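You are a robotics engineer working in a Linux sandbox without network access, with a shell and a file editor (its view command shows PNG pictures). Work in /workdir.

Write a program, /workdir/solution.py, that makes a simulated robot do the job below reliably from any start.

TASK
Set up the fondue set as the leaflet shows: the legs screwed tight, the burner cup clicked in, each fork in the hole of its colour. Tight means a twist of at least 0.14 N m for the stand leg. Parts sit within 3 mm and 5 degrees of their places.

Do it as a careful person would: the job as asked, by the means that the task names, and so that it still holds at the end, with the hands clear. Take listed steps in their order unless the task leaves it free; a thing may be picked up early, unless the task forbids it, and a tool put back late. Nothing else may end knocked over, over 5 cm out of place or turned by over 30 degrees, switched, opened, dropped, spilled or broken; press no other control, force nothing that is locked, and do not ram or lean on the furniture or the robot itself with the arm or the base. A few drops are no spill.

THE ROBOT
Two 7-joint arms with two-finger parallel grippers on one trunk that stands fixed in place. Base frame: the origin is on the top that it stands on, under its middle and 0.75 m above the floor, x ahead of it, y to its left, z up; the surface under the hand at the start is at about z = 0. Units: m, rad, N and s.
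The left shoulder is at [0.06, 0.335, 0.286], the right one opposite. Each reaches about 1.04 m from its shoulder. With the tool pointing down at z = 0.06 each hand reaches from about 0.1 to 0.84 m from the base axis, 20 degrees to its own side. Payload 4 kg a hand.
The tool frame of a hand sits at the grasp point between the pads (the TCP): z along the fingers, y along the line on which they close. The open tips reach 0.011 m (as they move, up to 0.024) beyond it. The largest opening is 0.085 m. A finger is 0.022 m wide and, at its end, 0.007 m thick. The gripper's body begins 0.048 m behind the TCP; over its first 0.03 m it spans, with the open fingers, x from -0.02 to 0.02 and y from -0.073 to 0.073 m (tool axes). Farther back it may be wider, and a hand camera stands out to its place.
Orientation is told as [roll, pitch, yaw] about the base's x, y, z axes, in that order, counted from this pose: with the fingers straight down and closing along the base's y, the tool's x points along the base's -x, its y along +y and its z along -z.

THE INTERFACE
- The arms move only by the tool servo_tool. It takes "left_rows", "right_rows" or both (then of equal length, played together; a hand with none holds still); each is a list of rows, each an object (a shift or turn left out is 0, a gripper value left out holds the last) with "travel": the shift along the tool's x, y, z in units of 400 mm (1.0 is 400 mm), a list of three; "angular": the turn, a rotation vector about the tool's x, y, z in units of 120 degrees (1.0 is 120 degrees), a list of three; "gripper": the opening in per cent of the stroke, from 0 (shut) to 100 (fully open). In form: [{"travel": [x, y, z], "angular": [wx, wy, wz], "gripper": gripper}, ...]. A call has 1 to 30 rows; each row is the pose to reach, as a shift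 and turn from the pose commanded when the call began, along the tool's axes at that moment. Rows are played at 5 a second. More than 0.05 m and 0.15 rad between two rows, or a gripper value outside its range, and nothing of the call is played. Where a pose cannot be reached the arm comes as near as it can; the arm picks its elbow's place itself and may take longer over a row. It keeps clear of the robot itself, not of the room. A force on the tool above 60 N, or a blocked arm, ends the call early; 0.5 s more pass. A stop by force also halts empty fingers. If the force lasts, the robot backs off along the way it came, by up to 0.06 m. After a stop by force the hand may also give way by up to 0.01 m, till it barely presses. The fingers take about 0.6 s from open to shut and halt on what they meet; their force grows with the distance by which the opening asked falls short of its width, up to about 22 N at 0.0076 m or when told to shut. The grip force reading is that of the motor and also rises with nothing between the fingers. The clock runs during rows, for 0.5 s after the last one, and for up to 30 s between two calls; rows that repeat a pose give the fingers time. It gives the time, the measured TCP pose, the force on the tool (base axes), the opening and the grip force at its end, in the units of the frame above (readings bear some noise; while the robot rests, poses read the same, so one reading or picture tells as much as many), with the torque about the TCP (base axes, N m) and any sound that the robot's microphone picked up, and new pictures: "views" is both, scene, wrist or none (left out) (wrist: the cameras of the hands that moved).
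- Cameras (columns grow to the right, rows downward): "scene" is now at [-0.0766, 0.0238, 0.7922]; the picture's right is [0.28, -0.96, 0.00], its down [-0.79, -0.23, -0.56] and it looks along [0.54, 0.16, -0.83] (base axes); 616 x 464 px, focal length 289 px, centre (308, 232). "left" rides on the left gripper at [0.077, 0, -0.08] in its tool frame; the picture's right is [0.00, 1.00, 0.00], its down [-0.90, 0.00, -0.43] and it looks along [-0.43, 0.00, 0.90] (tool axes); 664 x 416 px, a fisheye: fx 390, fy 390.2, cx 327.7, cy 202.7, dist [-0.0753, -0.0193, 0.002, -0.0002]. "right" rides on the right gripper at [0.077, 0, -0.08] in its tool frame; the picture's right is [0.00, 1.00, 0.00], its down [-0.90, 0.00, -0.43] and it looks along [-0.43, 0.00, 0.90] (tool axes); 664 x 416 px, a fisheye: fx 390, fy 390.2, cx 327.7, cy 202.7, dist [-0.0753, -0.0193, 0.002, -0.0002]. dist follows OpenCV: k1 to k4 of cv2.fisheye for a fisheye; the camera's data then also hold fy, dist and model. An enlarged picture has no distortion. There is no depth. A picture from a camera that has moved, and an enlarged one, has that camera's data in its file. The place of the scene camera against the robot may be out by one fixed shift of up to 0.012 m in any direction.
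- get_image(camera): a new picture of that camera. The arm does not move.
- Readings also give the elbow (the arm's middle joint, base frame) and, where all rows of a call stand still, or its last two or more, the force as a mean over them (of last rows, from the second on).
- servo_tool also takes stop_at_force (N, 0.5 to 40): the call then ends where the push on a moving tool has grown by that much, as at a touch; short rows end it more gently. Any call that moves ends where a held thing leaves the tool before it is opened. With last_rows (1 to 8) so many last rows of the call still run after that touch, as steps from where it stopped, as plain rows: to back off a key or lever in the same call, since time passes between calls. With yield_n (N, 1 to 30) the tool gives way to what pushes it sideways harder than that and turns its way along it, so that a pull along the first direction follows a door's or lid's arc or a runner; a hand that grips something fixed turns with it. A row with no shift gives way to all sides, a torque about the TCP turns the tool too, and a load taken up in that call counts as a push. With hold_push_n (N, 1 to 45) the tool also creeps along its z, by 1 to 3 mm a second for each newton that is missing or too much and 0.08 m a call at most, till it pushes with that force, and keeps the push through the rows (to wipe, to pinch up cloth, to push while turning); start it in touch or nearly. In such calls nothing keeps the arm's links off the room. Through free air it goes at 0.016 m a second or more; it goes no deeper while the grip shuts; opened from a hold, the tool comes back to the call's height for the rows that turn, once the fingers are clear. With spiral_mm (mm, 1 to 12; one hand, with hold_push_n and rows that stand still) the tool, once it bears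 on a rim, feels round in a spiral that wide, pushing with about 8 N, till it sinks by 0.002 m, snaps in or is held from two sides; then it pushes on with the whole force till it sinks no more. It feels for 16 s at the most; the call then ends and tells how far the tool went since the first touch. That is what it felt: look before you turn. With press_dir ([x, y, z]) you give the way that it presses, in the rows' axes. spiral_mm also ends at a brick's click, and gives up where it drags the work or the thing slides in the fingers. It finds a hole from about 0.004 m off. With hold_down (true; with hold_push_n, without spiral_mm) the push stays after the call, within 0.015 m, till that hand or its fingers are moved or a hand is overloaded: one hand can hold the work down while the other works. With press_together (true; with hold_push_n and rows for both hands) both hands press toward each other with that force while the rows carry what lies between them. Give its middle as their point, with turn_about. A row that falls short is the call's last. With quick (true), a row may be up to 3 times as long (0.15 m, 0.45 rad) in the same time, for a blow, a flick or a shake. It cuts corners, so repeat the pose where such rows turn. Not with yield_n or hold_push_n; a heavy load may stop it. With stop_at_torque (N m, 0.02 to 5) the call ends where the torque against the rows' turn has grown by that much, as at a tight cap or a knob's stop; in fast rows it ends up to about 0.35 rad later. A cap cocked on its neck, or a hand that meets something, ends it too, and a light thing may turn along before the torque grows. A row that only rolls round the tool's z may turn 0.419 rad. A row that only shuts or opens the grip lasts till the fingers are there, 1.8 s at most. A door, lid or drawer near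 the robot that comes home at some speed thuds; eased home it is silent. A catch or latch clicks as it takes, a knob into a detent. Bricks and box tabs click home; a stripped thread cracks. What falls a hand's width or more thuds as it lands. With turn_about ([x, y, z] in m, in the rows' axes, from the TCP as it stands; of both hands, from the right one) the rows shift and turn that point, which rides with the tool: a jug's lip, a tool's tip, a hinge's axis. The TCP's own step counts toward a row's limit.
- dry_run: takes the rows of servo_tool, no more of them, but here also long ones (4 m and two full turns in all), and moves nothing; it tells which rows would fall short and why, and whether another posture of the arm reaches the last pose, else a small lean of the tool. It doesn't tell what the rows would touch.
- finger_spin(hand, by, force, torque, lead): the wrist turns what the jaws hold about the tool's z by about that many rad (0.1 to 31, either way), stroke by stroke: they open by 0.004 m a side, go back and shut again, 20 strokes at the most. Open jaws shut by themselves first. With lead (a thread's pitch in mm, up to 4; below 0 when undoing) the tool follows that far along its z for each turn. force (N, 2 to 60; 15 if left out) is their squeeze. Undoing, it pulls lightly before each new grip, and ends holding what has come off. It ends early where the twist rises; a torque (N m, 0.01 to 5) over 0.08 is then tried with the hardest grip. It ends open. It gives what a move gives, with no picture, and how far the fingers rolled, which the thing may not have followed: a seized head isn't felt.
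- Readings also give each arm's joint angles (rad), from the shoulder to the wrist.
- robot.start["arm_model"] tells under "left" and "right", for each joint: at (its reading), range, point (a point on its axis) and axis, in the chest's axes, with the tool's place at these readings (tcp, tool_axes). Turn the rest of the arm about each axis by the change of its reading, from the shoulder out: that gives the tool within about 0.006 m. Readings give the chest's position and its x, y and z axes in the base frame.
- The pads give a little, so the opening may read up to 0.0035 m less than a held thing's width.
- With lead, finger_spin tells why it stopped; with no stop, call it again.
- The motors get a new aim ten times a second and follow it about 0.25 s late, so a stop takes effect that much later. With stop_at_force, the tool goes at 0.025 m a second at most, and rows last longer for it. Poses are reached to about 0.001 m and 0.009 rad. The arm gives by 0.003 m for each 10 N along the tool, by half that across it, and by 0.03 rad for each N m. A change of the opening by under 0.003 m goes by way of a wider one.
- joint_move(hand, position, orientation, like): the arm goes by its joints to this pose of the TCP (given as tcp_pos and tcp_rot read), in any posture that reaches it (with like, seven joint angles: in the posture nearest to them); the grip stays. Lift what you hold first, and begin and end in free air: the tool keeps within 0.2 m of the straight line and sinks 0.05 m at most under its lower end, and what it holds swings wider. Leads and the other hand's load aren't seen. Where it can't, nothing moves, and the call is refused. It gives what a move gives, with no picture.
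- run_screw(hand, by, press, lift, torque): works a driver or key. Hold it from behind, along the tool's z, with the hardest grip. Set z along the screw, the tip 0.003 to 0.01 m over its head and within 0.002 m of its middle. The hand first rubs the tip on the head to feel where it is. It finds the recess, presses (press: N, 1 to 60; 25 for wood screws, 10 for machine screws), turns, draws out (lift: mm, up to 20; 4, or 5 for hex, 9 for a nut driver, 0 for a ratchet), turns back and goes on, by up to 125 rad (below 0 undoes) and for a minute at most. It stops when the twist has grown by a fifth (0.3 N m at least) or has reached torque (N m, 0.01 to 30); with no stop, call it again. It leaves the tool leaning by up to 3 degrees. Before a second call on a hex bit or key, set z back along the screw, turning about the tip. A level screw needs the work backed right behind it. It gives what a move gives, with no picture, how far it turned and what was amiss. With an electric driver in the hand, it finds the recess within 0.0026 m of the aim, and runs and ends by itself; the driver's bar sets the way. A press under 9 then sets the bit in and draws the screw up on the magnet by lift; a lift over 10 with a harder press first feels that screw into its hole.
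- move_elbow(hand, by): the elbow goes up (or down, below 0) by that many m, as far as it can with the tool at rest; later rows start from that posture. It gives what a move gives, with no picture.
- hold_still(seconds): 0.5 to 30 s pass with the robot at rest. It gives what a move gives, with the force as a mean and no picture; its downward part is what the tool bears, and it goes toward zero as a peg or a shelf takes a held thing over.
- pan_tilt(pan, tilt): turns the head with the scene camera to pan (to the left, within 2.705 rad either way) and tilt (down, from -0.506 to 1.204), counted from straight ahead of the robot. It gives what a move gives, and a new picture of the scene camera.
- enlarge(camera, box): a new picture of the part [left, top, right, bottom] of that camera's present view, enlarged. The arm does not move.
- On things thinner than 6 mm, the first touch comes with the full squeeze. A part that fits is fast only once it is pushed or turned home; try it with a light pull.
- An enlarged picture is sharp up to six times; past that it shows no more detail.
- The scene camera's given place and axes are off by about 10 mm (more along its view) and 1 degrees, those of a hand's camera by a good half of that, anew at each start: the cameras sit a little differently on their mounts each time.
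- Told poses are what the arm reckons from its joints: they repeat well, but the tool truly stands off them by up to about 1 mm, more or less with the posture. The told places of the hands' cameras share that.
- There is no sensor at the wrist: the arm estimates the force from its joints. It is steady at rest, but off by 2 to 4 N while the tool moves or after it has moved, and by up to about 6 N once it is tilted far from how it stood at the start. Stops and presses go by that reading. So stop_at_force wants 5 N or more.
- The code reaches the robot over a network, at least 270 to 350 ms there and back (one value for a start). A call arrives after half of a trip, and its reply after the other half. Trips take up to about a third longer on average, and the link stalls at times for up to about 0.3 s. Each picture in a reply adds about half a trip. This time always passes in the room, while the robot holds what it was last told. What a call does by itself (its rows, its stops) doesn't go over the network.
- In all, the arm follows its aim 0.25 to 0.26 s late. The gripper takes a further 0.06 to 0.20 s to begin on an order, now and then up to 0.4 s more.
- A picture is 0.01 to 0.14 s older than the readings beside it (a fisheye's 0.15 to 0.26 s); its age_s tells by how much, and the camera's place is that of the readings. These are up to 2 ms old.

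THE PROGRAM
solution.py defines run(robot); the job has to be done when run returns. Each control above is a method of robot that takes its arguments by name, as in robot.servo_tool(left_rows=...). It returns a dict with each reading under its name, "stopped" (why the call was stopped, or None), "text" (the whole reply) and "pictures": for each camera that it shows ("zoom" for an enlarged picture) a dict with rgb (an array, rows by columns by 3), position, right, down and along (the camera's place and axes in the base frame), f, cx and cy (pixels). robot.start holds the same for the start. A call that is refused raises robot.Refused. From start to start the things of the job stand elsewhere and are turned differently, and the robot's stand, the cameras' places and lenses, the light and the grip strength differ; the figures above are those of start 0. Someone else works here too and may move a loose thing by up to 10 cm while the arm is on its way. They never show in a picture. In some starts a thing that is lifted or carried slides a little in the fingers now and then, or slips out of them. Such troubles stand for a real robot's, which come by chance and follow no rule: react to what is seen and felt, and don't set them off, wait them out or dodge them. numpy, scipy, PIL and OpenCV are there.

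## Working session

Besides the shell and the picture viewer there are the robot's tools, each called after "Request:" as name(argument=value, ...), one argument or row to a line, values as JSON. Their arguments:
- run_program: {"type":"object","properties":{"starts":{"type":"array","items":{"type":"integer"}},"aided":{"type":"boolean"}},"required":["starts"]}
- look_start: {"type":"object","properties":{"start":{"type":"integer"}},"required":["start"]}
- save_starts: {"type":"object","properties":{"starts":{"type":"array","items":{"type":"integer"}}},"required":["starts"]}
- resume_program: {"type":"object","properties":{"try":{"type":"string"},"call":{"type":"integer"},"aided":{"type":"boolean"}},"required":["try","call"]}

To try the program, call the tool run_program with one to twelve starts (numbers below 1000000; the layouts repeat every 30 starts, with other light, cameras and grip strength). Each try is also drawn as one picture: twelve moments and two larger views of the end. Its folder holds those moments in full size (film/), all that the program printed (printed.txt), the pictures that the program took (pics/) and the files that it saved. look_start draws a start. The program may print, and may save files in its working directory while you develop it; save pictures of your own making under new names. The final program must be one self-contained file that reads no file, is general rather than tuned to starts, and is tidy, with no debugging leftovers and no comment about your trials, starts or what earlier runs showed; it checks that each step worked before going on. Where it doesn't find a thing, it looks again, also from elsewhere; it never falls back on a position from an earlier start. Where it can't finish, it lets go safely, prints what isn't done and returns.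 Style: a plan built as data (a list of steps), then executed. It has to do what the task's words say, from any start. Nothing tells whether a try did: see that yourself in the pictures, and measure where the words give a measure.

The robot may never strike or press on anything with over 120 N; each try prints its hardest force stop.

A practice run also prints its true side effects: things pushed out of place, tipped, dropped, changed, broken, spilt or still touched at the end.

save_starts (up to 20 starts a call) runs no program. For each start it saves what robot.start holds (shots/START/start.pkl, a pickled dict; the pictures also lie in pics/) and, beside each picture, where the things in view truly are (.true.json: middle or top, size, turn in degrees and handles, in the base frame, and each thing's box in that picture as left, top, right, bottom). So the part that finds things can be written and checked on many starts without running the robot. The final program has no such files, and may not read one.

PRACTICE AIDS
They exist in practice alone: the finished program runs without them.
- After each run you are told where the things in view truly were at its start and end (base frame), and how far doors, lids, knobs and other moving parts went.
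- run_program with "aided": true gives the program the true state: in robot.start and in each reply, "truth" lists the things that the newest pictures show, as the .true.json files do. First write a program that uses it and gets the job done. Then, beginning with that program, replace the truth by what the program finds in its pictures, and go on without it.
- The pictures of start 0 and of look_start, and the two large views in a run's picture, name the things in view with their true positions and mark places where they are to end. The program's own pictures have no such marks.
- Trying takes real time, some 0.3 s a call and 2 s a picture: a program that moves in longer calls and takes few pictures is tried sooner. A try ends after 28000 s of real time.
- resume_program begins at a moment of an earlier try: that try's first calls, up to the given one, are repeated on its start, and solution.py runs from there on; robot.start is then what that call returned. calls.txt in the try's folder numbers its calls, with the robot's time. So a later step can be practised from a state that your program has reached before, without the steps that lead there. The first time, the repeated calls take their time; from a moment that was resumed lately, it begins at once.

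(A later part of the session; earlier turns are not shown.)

```bash
cd /workdir; wc -l src/*; cat src/g_job.py
```

```text
  109 src/a2_outline.py
  283 src/a_base.py
  236 src/b_parts.py
  277 src/c_vision.py
  176 src/d_hand.py
  159 src/e_plan.py
  239 src/f_bench.py
  433 src/g_job.py
   31 src/h_run.py
 1943 total


# ------------------------------------------------------------------------------ the job

@dataclass
class Step:
    action: Callable
    part: str
    kind: Kind
    place: np.ndarray       # in the board's frame
    text: str


@dataclass
class Load:
    """A part in a hand, and its pose in the tool's axes."""
    hand: Hand
    part: Part
    held: np.ndarray


THREAD_PITCH, THREAD_LENGTH = 0.001, 0.004
TIGHT = 0.16        # N m; what the task asks for, and a margin
TWIST = 0.24        # N m; what the fingers try for
TOUCH = 7           # N
SURVEY = [(0.47, 0.38), (0.16, 0.4), (0.16, 0.12)]     # x, and y out from the board's middle


def twist_reached(reason):
    """The twist that a reason for ending a spin tells of."""
    if "rose to the torque" in str(reason):
        return TWIST
    slipped = re.search(r"at about ([\d.]+) N m", str(reason))
    return float(slipped[1]) if slipped else 0.0


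class Job:
    def __init__(self, robot, plan):
        self.link = Link(robot)
        self.hands = [Hand(self.link, name) for name in ("left", "right")]
        self.head = Lens(self.link, "scene", camera_pose(robot.start["pictures"]["scene"]), [0.01, 0.01, 0.02] + [0.012] * 3)
        self.parts = {step.part: Part(step.part, step.kind) for step in plan}
        self.bench = Bench(list(self.parts.values()))
        self.parked = {hand: resting(hand, Obstacles([MAST])) for hand in self.hands}
        self.load, self.banned = None, []

    # -- getting about

    def other(self, hand):
        return self.hands[hand is self.hands[0]]

    def solids(self, hand, *without, planning=True):
        """What is in a hand's way; for planning, the other arm is taken to be parked."""
        other = self.other(hand)
        arm = other.solids(self.parked[other].posture if planning else other.posture)
        return self.bench.solids(*without) + self.bench.room + [MAST] + arm

    def obstacles(self, hand, *without):
        return Obstacles(self.solids(hand, *without))

    def travel(self, choice):
        hand, load = choice.hand, self.load
        balls, without = gripper_balls(hand.opening), []
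        if load and load.hand is hand:
            balls, without = np.vstack([balls, carried(load.held, load.part.kind.balls())]), [load.part]
        if np.abs(hand.posture - choice.posture).max() < 0.25 and apart(hand.pose, choice.waiting)[0] < 0.02:
            hand.go(choice.waiting)
        else:
            hand.travel(choice.waiting, choice.posture, balls, Obstacles(self.solids(hand, *without, planning=False) + [SLAB]))

    def park(self, hand):
        if np.linalg.norm(hand.pose[:3, 3] - self.parked[hand].tool[:3, 3]) > 0.02:
            self.parked[hand] = resting(hand, Obstacles(self.bench.room + [MAST]))
            self.travel(self.parked[hand])

    def bring(self, choice):
        self.park(self.other(choice.hand))
        self.travel(choice)

    def view(self, hands, target, distance, seen_from):
        """A picture of the table round a point, from a side from which it has not been seen."""
        choices = [best_view(hand, target, distance, self.solids(hand), seen_from) for hand in hands]
        choice = min(filter(None, choices), key=lambda choice: choice.cost, default=None)
        if choice is None:
            return None
        self.bring(choice)
        seen_from.append(choice.tool)
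        return choice.hand.look_wide()

    # -- finding things

    def find_board(self):
        """Find the board with the head's camera; if need be, move the arms away and turn the head."""
        data = self.link.robot.start["pictures"]["scene"]
        for pan in (0.0, 0.35, -0.35, None):
            if self.bench.find_board(Picture(data, self.head, camera_pose(data))):
                return
            if pan is None:
                raise Setback("the board and the leaflet were not found")
            for hand in self.hands:
                self.park(hand)
            data = self.link.call("pan_tilt", pan=pan, tilt=0.95)["pictures"]["scene"]

    def survey(self, step):
        """Find the board, fit the hands' cameras to it, and look the table over for the parts."""
        self.find_board()
        pictures = []
        for hand, side in zip(self.hands, (1, -1)):
            hand.grip(0.05)
            seen_from, fits = [], 0
            while fits < 2:
                if len(seen_from) == 5:
                    raise Setback(f"the {hand.name} camera does not show the board clearly")
                picture = self.view([hand], apply(self.bench.board.pose, [0, -0.04, 0.02]), 0.24, seen_from)
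                if picture is None:
                    raise Setback(f"the {hand.name} hand cannot get over the board")
                if self.bench.calibrate(pictures + [picture]):
                    pictures.append(picture)
                    fits += 1
            hand.grip(STROKE)
            for picture in pictures[-2:]:
                self.bench.search(picture, self.unsure())
            for target in self.lookouts(side):
                if picture := self.unsure() and self.view([hand], target, 0.33, []):
                    self.bench.search(picture, self.unsure())
        for part in self.bench.parts:
            if part.pose is None:
                part.lost_at = self.bench.board.pose[:3, 3]
        self.find_lost()

    def unsure(self):
        return [part for part in self.bench.parts if part.sure < 0.75]

    def lookouts(self, side):
        return [np.array([x, self.bench.board.pose[1, 3] - 0.04 + side * y, 0]) for x, y in SURVEY]

    def find_lost(self):
        """Look for each part whose place is not known: where it last was, then everywhere."""
        seen_from = {}
        for distance in (0.28, 0.33, 0.2):
            targets = [part.lost_at for part in self.bench.parts if part.pose is None] * 2
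            targets += [apply(self.bench.board.pose, [0, -0.04, 0]), *self.lookouts(1), *self.lookouts(-1)]
            for target in targets:
                lost = [part for part in self.bench.parts if part.pose is None]
                if not lost:
                    return
                if picture := self.view(self.hands, target, distance, seen_from.setdefault(tuple(target), [])):
                    self.bench.search(picture, lost)
        for part in self.bench.parts:
            if part.pose is None:
                raise Hopeless(f"the {part.name} was not found")

    def check_board(self):
        """Look at the board from above, in case that it has been moved."""
        seen_from = []
        for distance in (0.26, 0.3, 0.34):
            picture = self.view(self.hands, apply(self.bench.board.pose, [0, -0.04, 0.04]), distance, seen_from)
            if picture and self.bench.track_board([picture]) is not None:
                return
        raise Hopeless("the board was not found again")

    # -- taking hold

    def choose_carry(self, part, goals):
        """The best grasp by either hand; of parts that are alike, the handiest one is taken."""
        best, handiest = None, part
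        for twin in self.bench.parts:
            if twin.kind is part.kind and not twin.fitted:
                for hand in sorted(self.hands, key=lambda hand: np.linalg.norm(hand.pose[:3, 3] - twin.middle())):
                    choice = best_carry(hand, twin, goals, self.obstacles(hand, twin), self.banned, best.cost if best else 20)
                    if choice:
                        best, handiest = choice, twin
        part.pose, handiest.pose = handiest.pose, part.pose
        return best

    def reach(self, part, choose):
        """Bring open fingers round a part, by the grasp that choose() gives. Returns the hand."""
        hold = part.kind.hold
        for _ in range(6):
            self.find_lost()
            choice = choose()
            if choice is None:
                self.banned.clear()
                raise Awkward(f"no way was found to take hold of the {part.name}")
            hand, planned = choice.hand, part.pose
            hand.grip(hold.width + hold.slack)
            self.bring(choice)
            if part.fitted:
                self.bench.track_board([hand.look_wide()])
            else:
                self.bench.review(hand.look_wide(), part)
            if any(other.pose is None for other in self.bench.parts):
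                continue
            part.pose = part.kind.turned_like(part.pose, planned)
            grasp = inverse(planned) @ choice.tool
            distance, angle = apart(part.pose, planned)
            if distance > 0.01 or angle > 0.1 or not pick_choices(hand, part, part.pose @ grasp, self.obstacles(hand, part)):
                continue
            points = apply(inverse(grasp), part.kind.balls()[:, :3])
            clear = fingertip(hold.width) - points[np.abs(points[:, 0]) < 0.02, 2].min() + 0.01
            hand.go(part.pose @ grasp @ shift(z=-clear), 0.015)
            if not self.bench.pinpoint(hand.look(carried(part.pose, part.kind.balls())[:, :3]), part) and not part.fitted:
                hand.go(choice.waiting)
                continue
            tool = part.pose @ grasp
            hand.go(tool @ shift(z=-clear))
            if hand.slide(tool, 0.005, stop_at_force=9)["stopped"] and apart(hand.pose, tool)[0] > 0.003:
                self.banned.append((hand, tool))
                raise Setback(f"the fingers met something on their way to the {part.name}")
            hand.steady(tool)
            return hand
        raise Setback(f"the {part.name} does not stay where it is seen")

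    def pick(self, part, goals):
        """Take a part up so that it can be brought to one of some poses."""
        hand = self.reach(part, lambda: self.choose_carry(part, goals()))
        tool = hand.pose
        hand.grip(0)
        if abs(hand.opening - part.kind.hold.width) > 0.003:
            self.banned.append((hand, tool))
            hand.grip(part.kind.hold.width + part.kind.hold.slack)
            raise Setback(f"the fingers did not close on the {part.name}")
        if hand.slide(raised(tool, 0.015), 0.004, stop_at_force=12)["stopped"] and hand.opening > part.kind.hold.width / 2:
            hand.grip(part.kind.hold.width + part.kind.hold.slack)
            raise Setback(f"the {part.name} does not come up")
        self.load = Load(hand, part, inverse(tool) @ part.pose)
        if part.kind in FORKS:
            self.bench.spent += part.solids()[len(part.kind.solids):]
        rise, part.pose = rise_from(part.kind, part.pose), None
        self.check_hold()
        hand.go(raised(tool, rise), 0.015)
        self.check_hold()

    def check_hold(self):
        if self.load.hand.opening < self.load.part.kind.hold.width / 2:
            raise Setback(f"the {self.load.part.name} has slipped from the fingers")

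    # -- putting down

    def look_in_hand(self, points=()):
        """Measure the held part anew. Returns the pictures, which also show the given points."""
        load = self.load
        hand, part = load.hand, load.part
        self.check_hold()
        pictures = [hand.look_wide(), hand.look(np.vstack([apply(hand.pose @ load.held, part.kind.balls()[:, :3]), *points]))]
        held = self.bench.in_hand(pictures, part, load.held)
        if held is None:
            raise Setback(f"the {part.name} is not seen in the fingers as it was taken")
        load.held = held
        for picture in pictures:
            picture.fingers += [solid.at(hand.pose @ held) for solid in part.kind.solids]
        return pictures

    def aim(self, place):
        """Look at the held part and the board together. Returns the tool pose that seats the part."""
        load = self.load
        kind, seat = load.part.kind, self.bench.board.pose @ place
        near = np.linalg.norm((load.hand.pose @ load.held - seat)[:3, 3]) < kind.depth + 0.02
        board = self.bench.track_board(self.look_in_hand(apply(seat, dots(15, 1000 * kind.depth)) if near else []))
        if board is None:
            raise Setback("the board is not where it was")
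        return kind.turned_like(board @ place, load.hand.pose @ load.held) @ inverse(load.held)

    def carry_over(self, place):
        """Bring the held part over its place. Returns the tool pose that seats it."""
        load = self.load
        hand, kind = load.hand, load.part.kind
        for _ in range(4):
            choice = best_place(hand, kind, load.held, kind.turns(self.bench.board.pose @ place), self.obstacles(hand))
            if choice is None:
                raise Setback(f"the {load.part.name} cannot be put in as it is held")
            self.bring(choice)
            tool = self.aim(place)
            distance, angle = apart(tool, choice.tool)
            if distance < 0.006 and angle < 0.08:
                return tool
        raise Setback(f"the {load.part.name} keeps moving in the fingers")

    def lower(self, tool, step=0.002):
        """Lower the held part till it touches. Returns how far over the given pose the tool then is."""
        hand = self.load.hand
        hand.slide(raised(tool, -0.01), step, stop_at_force=TOUCH)
        return hand.pose[2, 3] - tool[2, 3]

    def insert(self, place):
        """Put the held part into its place; if it lands on the rim, look again, and then feel for the place."""
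        hand, kind = self.load.hand, self.load.part.kind
        tool, hover = self.carry_over(place), kind.depth + 0.008
        for attempt in range(4):
            for _ in range(3):
                hand.steady(raised(tool, hover))
                before, tool = tool, self.aim(place)
                if apart(tool, before)[0] < 0.0015:
                    break
            hand.steady(raised(tool, hover))
            short = self.lower(tool, 0.002 if kind.depth < 0.03 else 0.004)
            if short > kind.play and attempt:
                hand.rows([{}] * 5, hold_push_n=8, spiral_mm=4, press_dir=(-hand.pose[2, :3]).tolist())
                short = hand.pose[2, 3] - tool[2, 3]
            if short < kind.play:
                return
            hand.go(raised(hand.pose, hover - short), 0.005)
        raise Setback(f"the {self.load.part.name} does not go into its place")

    def let_go(self):
        """Open the fingers a little and draw them away from the part that they held."""
        load, self.load = self.load, None
        hand, hold = load.hand, load.part.kind.hold
        load.part.pose, load.part.sure = hand.pose @ load.held, 0.0
        hand.grip(hold.width + min(hold.slack, 0.012))
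        hand.go(backed(hand.pose), 0.012)
        return hand

    def confirm(self, hand, part, place):
        """Make sure that a part sits in its place; if it does not seem to, look from other sides too."""
        points, seen_from = carried(part.pose, part.kind.balls())[:, :3], [hand.pose]
        picture = hand.look_wide()
        while picture and not self.bench.sits([picture, hand.look(points)], part, place):
            picture = len(seen_from) < 3 and self.view([hand], points.mean(0), 0.17, seen_from)
        if not part.fitted:
            if not part.sure:
                part.lose()
            raise Setback(f"the {part.name} does not sit in its place")

    def free_places(self, kind):
        """For each free spot of the table, the handiest first, the poses in which a part may rest there."""
        bench, rest = self.bench, kind.rests[-1 if kind in FORKS else 0].pose
        spots = apply(bench.board.pose, [-0.07, -0.04, 0]) + lattice(0.04, 0.2 * X, 0.5 * Y)
        size = np.linalg.norm(apply(rest, kind.balls()[:, :3])[:, :2], axis=1).max()
        gaps = Obstacles(bench.solids() + bench.room + bench.spent).gaps(np.c_[spots + 0.01 * Z, np.full(len(spots), size)], 0.08)
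        reaches = np.min([np.linalg.norm(spots[:, :2] - hand.arm.shoulder[:2], axis=1) for hand in self.hands], axis=0)
        costs = 2 * np.abs(reaches - 0.38) + 0.3 * np.linalg.norm(spots - bench.board.pose[:3, 3], axis=1) - 5 * gaps
        return [[shift(*spots[k]) @ turn(Z, yaw) @ rest for yaw in around(12)] for k in np.argsort(costs)[:60] if gaps[k] > 0.01]

    def set_aside(self):
        """Put the held part down on a free spot of the table."""
        load = self.load
        hand, kind = load.hand, load.part.kind
        for goals in self.free_places(kind):
            if choice := best_place(hand, kind, load.held, goals, self.obstacles(hand)):
                self.bring(choice)
                hand.go(raised(choice.tool, 0.05))
                self.lower(raised(choice.tool, -0.004), 0.003)
                self.let_go()
                load.part.pose = min(goals, key=lambda goal: apart(goal, choice.tool @ load.held)[1])
                load.part.lost_at = load.part.middle() * [1, 1, 0]
                return
        raise Hopeless(f"there is no free spot for the {load.part.name}")

    # -- the steps' actions

    def put(self, step, place):
        """Bring a step's part to a place on the board, and keep hold of it."""
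        part = self.parts[step.part]
        part.fitted = False
        try:
            self.pick(part, lambda: part.kind.turns(self.bench.board.pose @ place))
        except Awkward:
            self.pick(part, lambda: sum(self.free_places(part.kind)[:24:4], []))
            self.set_aside()
            self.pick(part, lambda: part.kind.turns(self.bench.board.pose @ place))
        self.insert(place)
        return part

    def fit(self, step):
        part = self.put(step, step.place)
        self.confirm(self.let_go(), part, step.place)

    def click(self, step):
        """Put a part in and press it till it clicks."""
        self.link.heard.clear()
        part, hand = self.put(step, step.place), self.load.hand
        for force in (15, 30):
            if "snap" not in self.link.heard:
                hand.rows([{}] * 8, hold_push_n=force, press_dir=(-hand.pose[2, :3]).tolist())
        clicked = "snap" in self.link.heard
        self.confirm(self.let_go(), part, step.place)
        if not clicked:
            raise Setback(f"the {part.name} did not click")

    def screw(self, step):
        """Stand a part on its stud and turn it till the twist has risen."""
        part, loose = self.parts[step.part], raised(step.place, THREAD_LENGTH)
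        if not part.fitted:
            self.put(step, loose)
            self.confirm(self.let_go(), part, loose)
        hand = self.reach(part, lambda: cheapest(filter(None, [best_spin(hand, part, self.obstacles(hand, part))
                                                               for hand in self.hands])))
        for _ in range(3):
            reply = self.link.call("finger_spin", hand=hand.name, by=31, force=22, torque=TWIST, lead=1000 * THREAD_PITCH)
            if reply["stopped"]:
                break
        hand.go(backed(hand.pose), 0.012)
        if twist_reached(reply["stopped"]) < TIGHT:
            raise Setback(f"the {part.name} did not come tight: {reply['stopped']}")
        self.confirm(hand, part, step.place)

    def inspect(self, step):
        """Clear both hands away."""
        for hand in self.hands:
            self.park(hand)

    # -- when something has gone wrong

    def recover(self):
        """Get back to empty hands in free air."""
        load = self.load
        if load:
            hand, part = load.hand, load.part
            hand.grip(0)
            if hand.opening < part.kind.hold.width / 2:
                part.pose, self.load = hand.pose @ load.held, None
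                part.lose()
            else:
                hand.slide(raised(hand.pose, max(rise_from(part.kind, hand.pose @ load.held), 0)), 0.01)
                self.set_aside()
        for hand in self.hands:
            if hand.pose[2, 3] < TRAVEL_HEIGHT + 0.02 or self.obstacles(hand).gaps(carried(hand.pose, gripper_balls(hand.opening))).min() < 0.015:
                hand.slide(backed(hand.pose), 0.012, stop_at_force=15)

    def do(self, step):
        for attempt in range(6):
            try:
                if attempt:
                    self.recover()
                    if attempt > 1 and self.bench.board.pose is not None:
                        self.check_board()
                step.action(self, step)
                self.banned.clear()
                return
            except Setback as setback:
                print(f"{step.text}: {setback}")
        raise Hopeless("it failed too often")
```

```bash
cd /workdir; cat src/h_run.py src/a_base.py src/d_hand.py
```

```text
# ------------------------------------------------------------------------------ the plan

PLAN = [
    Step(Job.survey, None, None, None, "find the board and the parts"),
    *[Step(Job.screw, f"{nth} leg", LEG, shift(*stud) @ shift(z=BOARD_TOP), f"screw the {nth} leg on")
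      for nth, stud in zip(("first", "second", "third"), STUDS)],
    Step(Job.click, "burner cup", CUP, shift(z=BOARD_TOP), "click the burner cup in"),
    Step(Job.fit, "fuel tin", TIN, shift(z=0.022), "put the fuel tin into the cup"),
    Step(Job.fit, "damper", DAMPER, shift(z=0.053), "put the damper on the tin"),
    Step(Job.fit, "pot ring", RING, shift(z=0.098), "put the pot ring on the legs"),
    Step(Job.fit, "pot", POT, shift(z=0.105) @ turn(Z, math.radians(110)), "put the pot on the ring"),
    Step(Job.fit, "crock", CROCK, shift(z=0.12), "put the crock into the pot"),
    Step(Job.fit, "lid", LID, shift(z=0.172), "put the lid on"),
    *[Step(Job.fit, fork.name, fork, shift(*hole) @ shift(z=HOLDER_TOP - fork.depth), f"put the {fork.name} into its hole")
      for fork, hole in zip(FORKS, HOLES)],
    Step(Job.inspect, None, None, None, "look the set over and clear the hands away"),
]


def run(robot):
    cv2.setNumThreads(1)
    job = Job(robot, [step for step in PLAN if step.part])
    for done, step in enumerate(PLAN):
        try:
            job.do(step)
        except Hopeless as reason:
            print(f"Stopped: {reason}. Not done: " + "; ".join(step.text for step in PLAN[done:]))
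            return
    print("The fondue set is set up.")
"""Sets up the fondue set as its leaflet shows.

Parts are found and measured by fitting their outlines to camera pictures. Grasps and arm
postures are chosen against a simple model of the room. PLAN, at the end, lists the steps.
Lengths are in metres and angles in radians; poses are 4 x 4 matrices in the base frame.
"""
import math
from dataclasses import dataclass
from typing import Callable

import cv2
import numpy as np
from scipy.optimize import linear_sum_assignment
from scipy.spatial.transform import Rotation

# ------------------------------------------------------------------------------ geometry

X, Y, Z = np.eye(3)
DOWN = np.diag([-1.0, 1.0, -1.0, 1.0])  # the tool's pose at roll = pitch = yaw = 0
THIRD = 2 * math.pi / 3


class Setback(Exception):
    """Something did not work; the step may be tried again."""


class Awkward(Setback):
    """A part cannot be taken so that it can be brought where it is wanted."""


class Hopeless(Exception):
    """The job cannot be finished."""


def shift(x=0.0, y=0.0, z=0.0):
    pose = np.eye(4)
    pose[:3, 3] = x, y, z
    return pose


def spin(axis, angle):
    """Rotation matrices about a unit axis, for one angle or an array of angles."""
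    cross = np.array([[0, -axis[2], axis[1]], [axis[2], 0, -axis[0]], [-axis[1], axis[0], 0]])
    angle = np.asarray(angle, float)[..., None, None]
    return np.eye(3) + np.sin(angle) * cross + (1 - np.cos(angle)) * (cross @ cross)


def frame(position, axes):
    pose = shift(*position)
    pose[:3, :3] = axes
    return pose


def turn(axis, angle):
    return frame((0, 0, 0), spin(axis, angle))


def twist(values):
    """The pose for a shift (first three values) and a rotation vector (last three)."""
    return frame(values[:3], cv2.Rodrigues(np.array(values[3:], float))[0])


def untwist(pose):
    return np.r_[pose[:3, 3], Rotation.from_matrix(pose[:3, :3]).as_rotvec()]


def inverse(pose):
    return frame(-pose[:3, :3].T @ pose[:3, 3], pose[:3, :3].T)


def apply(pose, points):
    return np.asarray(points) @ pose[:3, :3].T + pose[:3, 3]


def raised(pose, height):
    return shift(z=height) @ pose


def apart(a, b):
    """Distance and angle between two poses."""
    step = untwist(inverse(a) @ b)
    return np.linalg.norm(step[:3]), np.linalg.norm(step[3:])


def unit(vector):
    return vector / (np.linalg.norm(vector, axis=-1, keepdims=True) + 1e-12)


def lean(pose):
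    """Angle between the pose's z axis and the vertical."""
    return math.acos(np.clip(pose[2, 2], -1, 1))


def heading(vector):
    return math.atan2(vector[1], vector[0])


def around(count):
    return np.arange(count) * 2 * math.pi / count


# ------------------------------------------------------------------------------ solids

@dataclass
class Solid:
    """A box, or (with a ring radius) a tube that may flare along its z axis, grown by a skin."""
    pose: np.ndarray
    half: tuple
    ring: float = -1.0
    flare: float = 0.0
    skin: float = 0.0

    def at(self, pose):
        return Solid(pose @ self.pose, self.half, self.ring, self.flare, self.skin)

    def balls(self):
        """Points (with radius 0) that cover the outside of the solid."""
        points = []
        for z in np.linspace(-self.half[2], self.half[2], 2 + int(self.half[2] / 0.01)):
            if self.ring < 0:
                points += [(x * self.half[0], y * self.half[1], z) for x in (-1, 0, 1) for y in (-1, 1)]
            else:
                outer = self.ring + self.half[0] + self.flare * z
                points += [(outer * math.cos(a), outer * math.sin(a), z) for a in around(4 + int(outer * 250))]
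        return np.c_[apply(self.pose, points), np.zeros(len(points))]


def box(xs, ys, zs):
    middle = [(a + b) / 2 for a, b in (xs, ys, zs)]
    return Solid(shift(*middle), tuple(abs(b - a) / 2 for a, b in (xs, ys, zs)))


def tube(inner, outer, low, high, flare=0.0):
    wall, ring = ((outer - inner) / 2, (outer + inner) / 2) if inner else (outer, 0.0)
    return Solid(shift(z=(low + high) / 2), (wall, 1.0, (high - low) / 2), ring, flare)


def capsule(a, b, radius):
    a, b = np.asarray(a, float), np.asarray(b, float)
    along = unit(b - a)
    side = unit(np.cross(along, X if abs(along[0]) < 0.9 else Y))
    axes = np.array([side, np.cross(along, side), along]).T
    return Solid(frame((a + b) / 2, axes), (0, 0, np.linalg.norm(b - a) / 2), skin=radius)


class Obstacles:
    """Signed distances to a list of solids."""

    def __init__(self, solids):
        self.poses = np.array([inverse(s.pose) for s in solids])
        self.half = np.array([s.half for s in solids], float)
        self.ring, self.flare, self.skin = np.array([(s.ring, s.flare, s.skin) for s in solids]).T

    def each(self, points, which=slice(None)):
        poses, ring = self.poses[which], self.ring[which]
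        local = poses[:, :3, :3] @ points.T + poses[:, :3, 3:]
        tubes = ring >= 0
        x, y, z = local[tubes].transpose(1, 0, 2)
        local[tubes, 0] = np.hypot(x, y) - ring[tubes, None] - self.flare[which][tubes, None] * z
        local = np.abs(local) - self.half[which][:, :, None]
        outside = np.sqrt((np.maximum(local, 0) ** 2).sum(1))
        return outside + np.minimum(local.max(1), 0) - self.skin[which][:, None]

    def gaps(self, balls, far=0.05):
        """The gap between each ball (x, y, z, radius) and the nearest solid, up to far."""
        points, middle = balls[:, :3], balls[:, :3].mean(0)
        spread = (np.linalg.norm(points - middle, axis=1) + balls[:, 3]).max()
        near = np.flatnonzero(self.each(middle[None])[:, 0] < spread + far)
        if not len(near):
            return np.full(len(balls), far)
        return np.minimum(self.each(points, near).min(0) - balls[:, 3], far)


def carried(pose, balls):
    return np.c_[apply(pose, balls[:, :3]), balls[:, 3]]


# ------------------------------------------------------------------------------ arm and gripper

STROKE = 0.085
PAD_LENGTH, PAD_SEAM, PAD_THICKNESS = 0.0378, 0.0015, 0.0066
PAD_NOSE = 0.0092, 0.0014     # where the pad's rounded end shows against the background
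SWIVELS = np.array([0, -0.3, 0.3, -0.6, 0.6, -0.95, 0.95])


def fingertip(opening):
    """How far the fingertips reach beyond the TCP."""
    return 0.0245 - 0.0575 + math.sqrt(0.0575 ** 2 - (opening / 2 - 0.006) ** 2)


def gripper_balls(opening):
    """The gripper and wrist in tool axes; all but the fingers are grown by a margin."""
    half, tip = opening / 2, fingertip(opening)
    side = [(x, y, tip, 0) for x in (-0.007, 0, 0.007) for y in (half, half + 0.0066)]
    side += [(x, y, tip - d, 0) for x in (-0.011, 0, 0.011) for y in (half, half + 0.0066)
             for d in (0.004, 0.011, 0.019, 0.028, PAD_LENGTH)]
    side += [(x, half + 0.013, tip - d, 0) for x in (-0.0075, 0, 0.0075) for d in (0.008, 0.02, 0.033)]
    for k in np.linspace(0, 1, 4):
        inner = (1 - k) * np.array([half + 0.007, tip - 0.05]) + k * np.array([0.013, -0.066])
        outer = (1 - k) * np.array([half + 0.026, tip - 0.051]) + k * np.array([0.06 + half / 6, -0.075])
        for x in (-0.014, 0, 0.014):
            side += [(x, *inner, 0.008), (x * 0.7, *(inner + outer) / 2, 0.008), (x * 0.7, *outer, 0.009)]
    side = np.array(side)
    body = [(0, 0, -0.07, 0.025), (0, 0, -0.1, 0.044), (-0.042, 0, -0.11, 0.03),
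            (0.083, 0, -0.093, 0.025), (0.055, 0, -0.115, 0.015)]
    body += [(0.056, y, -0.152, 0.026) for y in (-0.028, 0, 0.028)]
    body += [(0, 0, z, 0.055) for z in (-0.14, -0.18, -0.22, -0.26, -0.31)]
    return np.vstack([side, side * [1, -1, 1, 1], body])


def link_balls(shoulder, elbow, wrist):
    """Upper arm and forearm, grown by a margin, for arrays of elbow and wrist places."""
    points = [shoulder + k * (elbow - shoulder) for k in (0.4, 0.6, 0.8, 1.0)]
    points += [elbow + k * (wrist - elbow) for k in (0.25, 0.5, 0.75, 1.0)]
    points = np.stack(points, -2)
    return np.concatenate([points, np.full(points.shape[:-1] + (1,), 0.07)], -1)


class Arm:
    """Kinematics of one arm, taken from the robot's own model."""

    def __init__(self, model, chest):
        self.limits = np.array(model["range"])
        self.points = np.array(model["point"]) + chest
        self.axes = unit(np.array(model["axis"]))
        self.tool = frame(np.array(model["tcp"]) + chest, np.array(model["tool_axes"]).T)
        points, axes, tool = self.forward(-np.array([model["at"]]))
        self.points, self.axes, self.tool = points[0], axes[0], tool[0]
        self.signs = np.sign(self.axes.sum(1))
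        self.shoulder = np.r_[self.points[0, :2], self.points[1, 2]]
        self.upper, self.fore, self.hand = np.diff(np.r_[self.points[1::2, 2], self.tool[2, 3]])

    def forward(self, postures):
        """Joint places, joint axes and tool poses for an array of postures."""
        rotation, offset = np.tile(np.eye(3), (len(postures), 1, 1)), np.zeros((len(postures), 3))
        points, axes = [], []
        for point, axis, angle in zip(self.points, self.axes, postures.T):
            points.append(rotation @ point + offset)
            axes.append(rotation @ axis)
            rotation = rotation @ spin(axis, angle)
            offset = points[-1] - rotation @ point
        tool = np.tile(np.eye(4), (len(postures), 1, 1))
        tool[:, :3, :3] = rotation @ self.tool[:3, :3]
        tool[:, :3, 3] = rotation @ self.tool[:3, 3] + offset
        return np.stack(points, 1), np.stack(axes, 1), tool

    def postures(self, pose):
        """Approximate postures [branch, swivel, joint] and their links; None if out of reach."""
        wrist = pose[:3, 3] - self.hand * pose[:3, 2]
        span = np.linalg.norm(wrist - self.shoulder)
        if not 0.258 < span < self.upper + self.fore - 0.02:
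            return None
        along = (wrist - self.shoulder) / span
        up = unit(Z - along[2] * along)
        foot = (span ** 2 + self.upper ** 2 - self.fore ** 2) / (2 * span)
        out = np.outer(np.cos(SWIVELS), up) + np.outer(np.sin(SWIVELS), np.cross(along, up))
        elbow = self.shoulder + foot * along + math.sqrt(self.upper ** 2 - foot ** 2) * out
        upper, fore = unit(elbow - self.shoulder), unit(wrist - elbow)
        q1, q2 = np.arctan2(upper[:, 1], upper[:, 0]), np.arccos(upper[:, 2])
        axes = spin(Z, q1) @ spin(Y, q2)
        local = np.einsum("nij,ni->nj", axes, fore)
        q3, q4 = np.arctan2(local[:, 1], local[:, 0]), np.arccos(local[:, 2])
        rest = (axes @ spin(Z, q3) @ spin(Y, q4)).transpose(0, 2, 1) @ pose[:3, :3] @ self.tool[:3, :3].T
        q5, q6 = np.arctan2(rest[:, 1, 2], rest[:, 0, 2]), np.arccos(np.clip(rest[:, 2, 2], -1, 1))
        q7 = np.arctan2(rest[:, 2, 1], -rest[:, 2, 0])
        pi = math.pi
        branches = [[q1 + a * pi, q2 * (1 - 2 * a), q3 + a * pi, q4, q5 + b * pi, q6 * (1 - 2 * b), q7 + b * pi]
                    for a in (0, 1) for b in (0, 1)]
        postures = np.array(branches).transpose(0, 2, 1) * self.signs
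        return (postures + pi) % (2 * pi) - pi, link_balls(self.shoulder, elbow, wrist)

    def settle(self, posture, pose):
        """The exact posture for the pose next to an approximate one."""
        for _ in range(6):
            points, axes, tool = (a[0] for a in self.forward(posture[None]))
            miss = np.r_[pose[:3, 3] - tool[:3, 3], 0.3 * untwist(pose @ inverse(tool))[3:]]
            rates = np.c_[np.cross(axes, tool[:3, 3] - points), 0.3 * axes].T
            posture = posture + rates.T @ np.linalg.solve(rates @ rates.T + 1e-5 * np.eye(6), miss)
        return posture

    def slack(self, postures):
        """How far each joint is from the end of its range."""
        return np.minimum(postures - self.limits[:, 0], self.limits[:, 1] - postures)


# ------------------------------------------------------------------------------ moving a hand

class Link:
    """Calls to the robot, its latest readings and the sounds that it has heard."""

    def __init__(self, robot):
        self.robot = robot
        self.readings, self.heard = robot.start, set()

    def call(self, control, **arguments):
        try:
            reply = getattr(self.robot, control)(**arguments)
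        except self.robot.Refused as refusal:
            raise Setback(f"{control} was refused: {refusal}") from None
        if "left_tcp_pos" in reply:
            self.readings = reply
        self.heard.update(str(reply.get("heard", "")).replace(",", " ").split())
        return reply


class Hand:
    """One arm with its gripper and camera."""

    def __init__(self, link, name):
        self.link, self.name = link, name
        start = link.robot.start
        self.arm = Arm(start["arm_model"][name], np.array(start["chest position"]))
        self.lens = Lens(link, name, self.pose, [0.005] * 3 + [0.01] * 3)
        self.chance = np.random.default_rng(0)

    def reading(self, key):
        return np.array(self.link.readings[f"{self.name}_{key}"])

    @property
    def pose(self):
        axes = Rotation.from_euler("xyz", self.reading("tcp_rot")).as_matrix()
        return frame(self.reading("tcp_pos"), axes) @ DOWN

    @property
    def posture(self):
        return self.reading("joint angles")

    @property
    def opening(self):
        return float(self.reading("opening"))

    def solids(self, posture):
        """This arm as an obstacle for the other one."""
        points, _, tool = (a[0] for a in self.arm.forward(posture[None]))
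        palm = apply(tool, [[0, 0, -0.06]])[0]
        return [capsule(points[1], points[3], 0.07), capsule(points[3], points[5], 0.07),
                capsule(points[5], palm, 0.07), Solid(shift(*palm), (0, 0, 0), skin=0.12)]

    def look(self, points):
        return self.lens.look(self.pose, points, self.opening)

    def look_wide(self):
        return self.look(apply(self.pose, [[0.16, y, 0.2] for y in (-0.19, 0.19)] + [[-0.15, 0, 0.2]]))

    # -- planning

    def options(self, poses, obstacles):
        """Postures for the first pose from which all poses are reached, and what each costs."""
        nothing = np.zeros((0, 7)), np.zeros(0)
        found = [self.arm.postures(pose) for pose in poses]
        if any(f is None for f in found):
            return nothing
        postures, links = np.array([f[0] for f in found]), np.array([f[1] for f in found])
        slack = self.arm.slack(postures).min(0)
        usable = (slack.min(-1) > 0.08) & (np.abs(postures - postures[0]).max((0, 3)) < 1.3)
        if not usable.any():
            return nothing
        gaps = obstacles.gaps(links.reshape(-1, 4), 0.08).reshape(links.shape[:3]).min((0, 2))
        usable &= gaps > 0
        cost = (np.maximum(0.6 - slack[..., [0, 2, 4, 6]], 0).sum(-1) * 2
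                + np.maximum(0.25 - slack[..., [1, 3, 5]], 0).sum(-1) * 3
                + np.abs(SWIVELS) * 0.7 + np.maximum(0.06 - gaps, 0) * 15
                + np.maximum(0.4 - np.abs(postures[..., 5]).min(0), 0) * 3)
        return postures[0][usable], cost[usable]

    def margin(self, start, end, balls, obstacles, enough):
        """The least gap on the joints' straight way between two postures."""
        count = 1 + int(np.abs(end - start).max() / 0.05)
        points, _, tools = self.arm.forward(np.linspace(start, end, count + 1))
        least = obstacles.gaps(link_balls(self.arm.shoulder, points[:, 3], points[:, 5]).reshape(-1, 4)).min()
        for k in np.argsort(np.abs(np.arange(count + 1) - count / 2)):
            if least < enough:
                break
            least = min(least, obstacles.gaps(carried(tools[k], balls)).min())
        return least

    def route(self, goal, balls, obstacles):
        """Postures to pass on a free way from the present posture to the goal."""
        start = self.posture
        need = min(0.02, *(self.margin(q, q, balls, obstacles, -1) - 0.003 for q in (start, goal)))

        def free(*postures):
            return all(self.margin(a, b, balls, obstacles, need) >= need for a, b in zip(postures, postures[1:]))

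        if free(start, goal):
            return [goal]
        ends = self.arm.forward(np.array([start, goal]))[2]
        for height in (0.05, 0.1, 0.16):
            above = [self.arm.settle(q, raised(end, height)) for q, end in zip((start, goal), ends)]
            if self.arm.slack(np.array(above)).min() > 0.04:
                for way in ([above[0]], [above[1]], above):
                    if free(start, *way, goal):
                        return way + [goal]
        for spread in np.linspace(0.1, 0.7, 400):
            detour = self.chance.normal(0, spread, 7) * [1, 1, 0.5, 1, 0.5, 0.5, 0.3]
            for way in ([(start + goal) / 2 + detour], [start + detour, goal + detour]):
                if self.arm.slack(np.array(way)).min() > 0.1 and free(way[0], way[-1]) and free(start, *way, goal):
                    return way + [goal]
        raise Setback(f"no free way for the {self.name} hand")

    # -- moving

    def swing(self, goal, depth=0):
        """Go to a posture by the joints, in pieces that keep the tool near a straight line."""
        start = self.posture
        tools = self.arm.forward(np.linspace(start, goal, 9))[2]
        places = tools[:, :3, 3]
        bow = np.linalg.norm(places - np.linspace(places[0], places[-1], 9), axis=1).max()
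        sag = min(places[0, 2], places[-1, 2]) - places[:, 2].min()
        if depth >= 3 or (bow < 0.1 and sag < 0.025 and np.abs(goal - start).max() < 2.4):
            rpy = Rotation.from_matrix((tools[-1] @ DOWN)[:3, :3]).as_euler("xyz")
            try:
                reply = self.link.call("joint_move", hand=self.name, position=places[-1].tolist(),
                                       orientation=rpy.tolist(), like=goal.tolist())
            except Setback:
                if depth >= 3:
                    raise
            else:
                if reply["stopped"]:
                    raise Setback(f"the {self.name} arm was stopped: {reply['stopped']}")
                return
        self.swing((start + goal) / 2, depth + 1)
        self.swing(goal, depth + 1)

    def travel(self, pose, posture, balls, obstacles):
        for via in self.route(self.arm.settle(posture, pose), balls, obstacles):
            self.swing(via)

    def rows(self, rows, **how):
        return self.link.call("servo_tool", **{f"{self.name}_rows": rows}, views="none", **how)

    def slide(self, goal, step=0.025, **how):
        """Move the tool in a straight line; the reply tells whether something stopped it."""
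        while True:
            way = untwist(inverse(self.pose) @ goal)
            count = max(1, math.ceil(np.linalg.norm(way[:3]) / step), math.ceil(np.linalg.norm(way[3:]) / 0.1))
            rows = [{"travel": (way[:3] * k / count / 0.4).tolist(), "angular": (way[3:] * k / count / THIRD).tolist()}
                    for k in range(1, min(count, 30) + 1)]
            reply = self.rows(rows, **how)
            if count <= 30 or reply["stopped"] or "out of reach" in reply["text"]:
                return reply

    def go(self, goal, step=0.025, **how):
        """Move in a straight line through free air and make sure of arriving."""
        reply = self.slide(goal, step, **how)
        distance, angle = apart(self.pose, goal)
        if distance > 0.004 or angle > 0.03:
            raise Setback(f"the {self.name} hand fell short by {distance:.3f} m: {reply['stopped'] or 'no stop'}")

    def steady(self, goal):
        """Go to a pose and trim away what the arm's sag leaves over."""
        self.go(goal)
        for _ in range(2):
            distance, angle = apart(self.pose, goal)
            if distance > 0.0003 or angle > 0.003:
                self.slide(goal)

    def grip(self, opening):
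        return self.rows([{"gripper": float(np.clip(100 * opening / STROKE, 0, 100))}])
```

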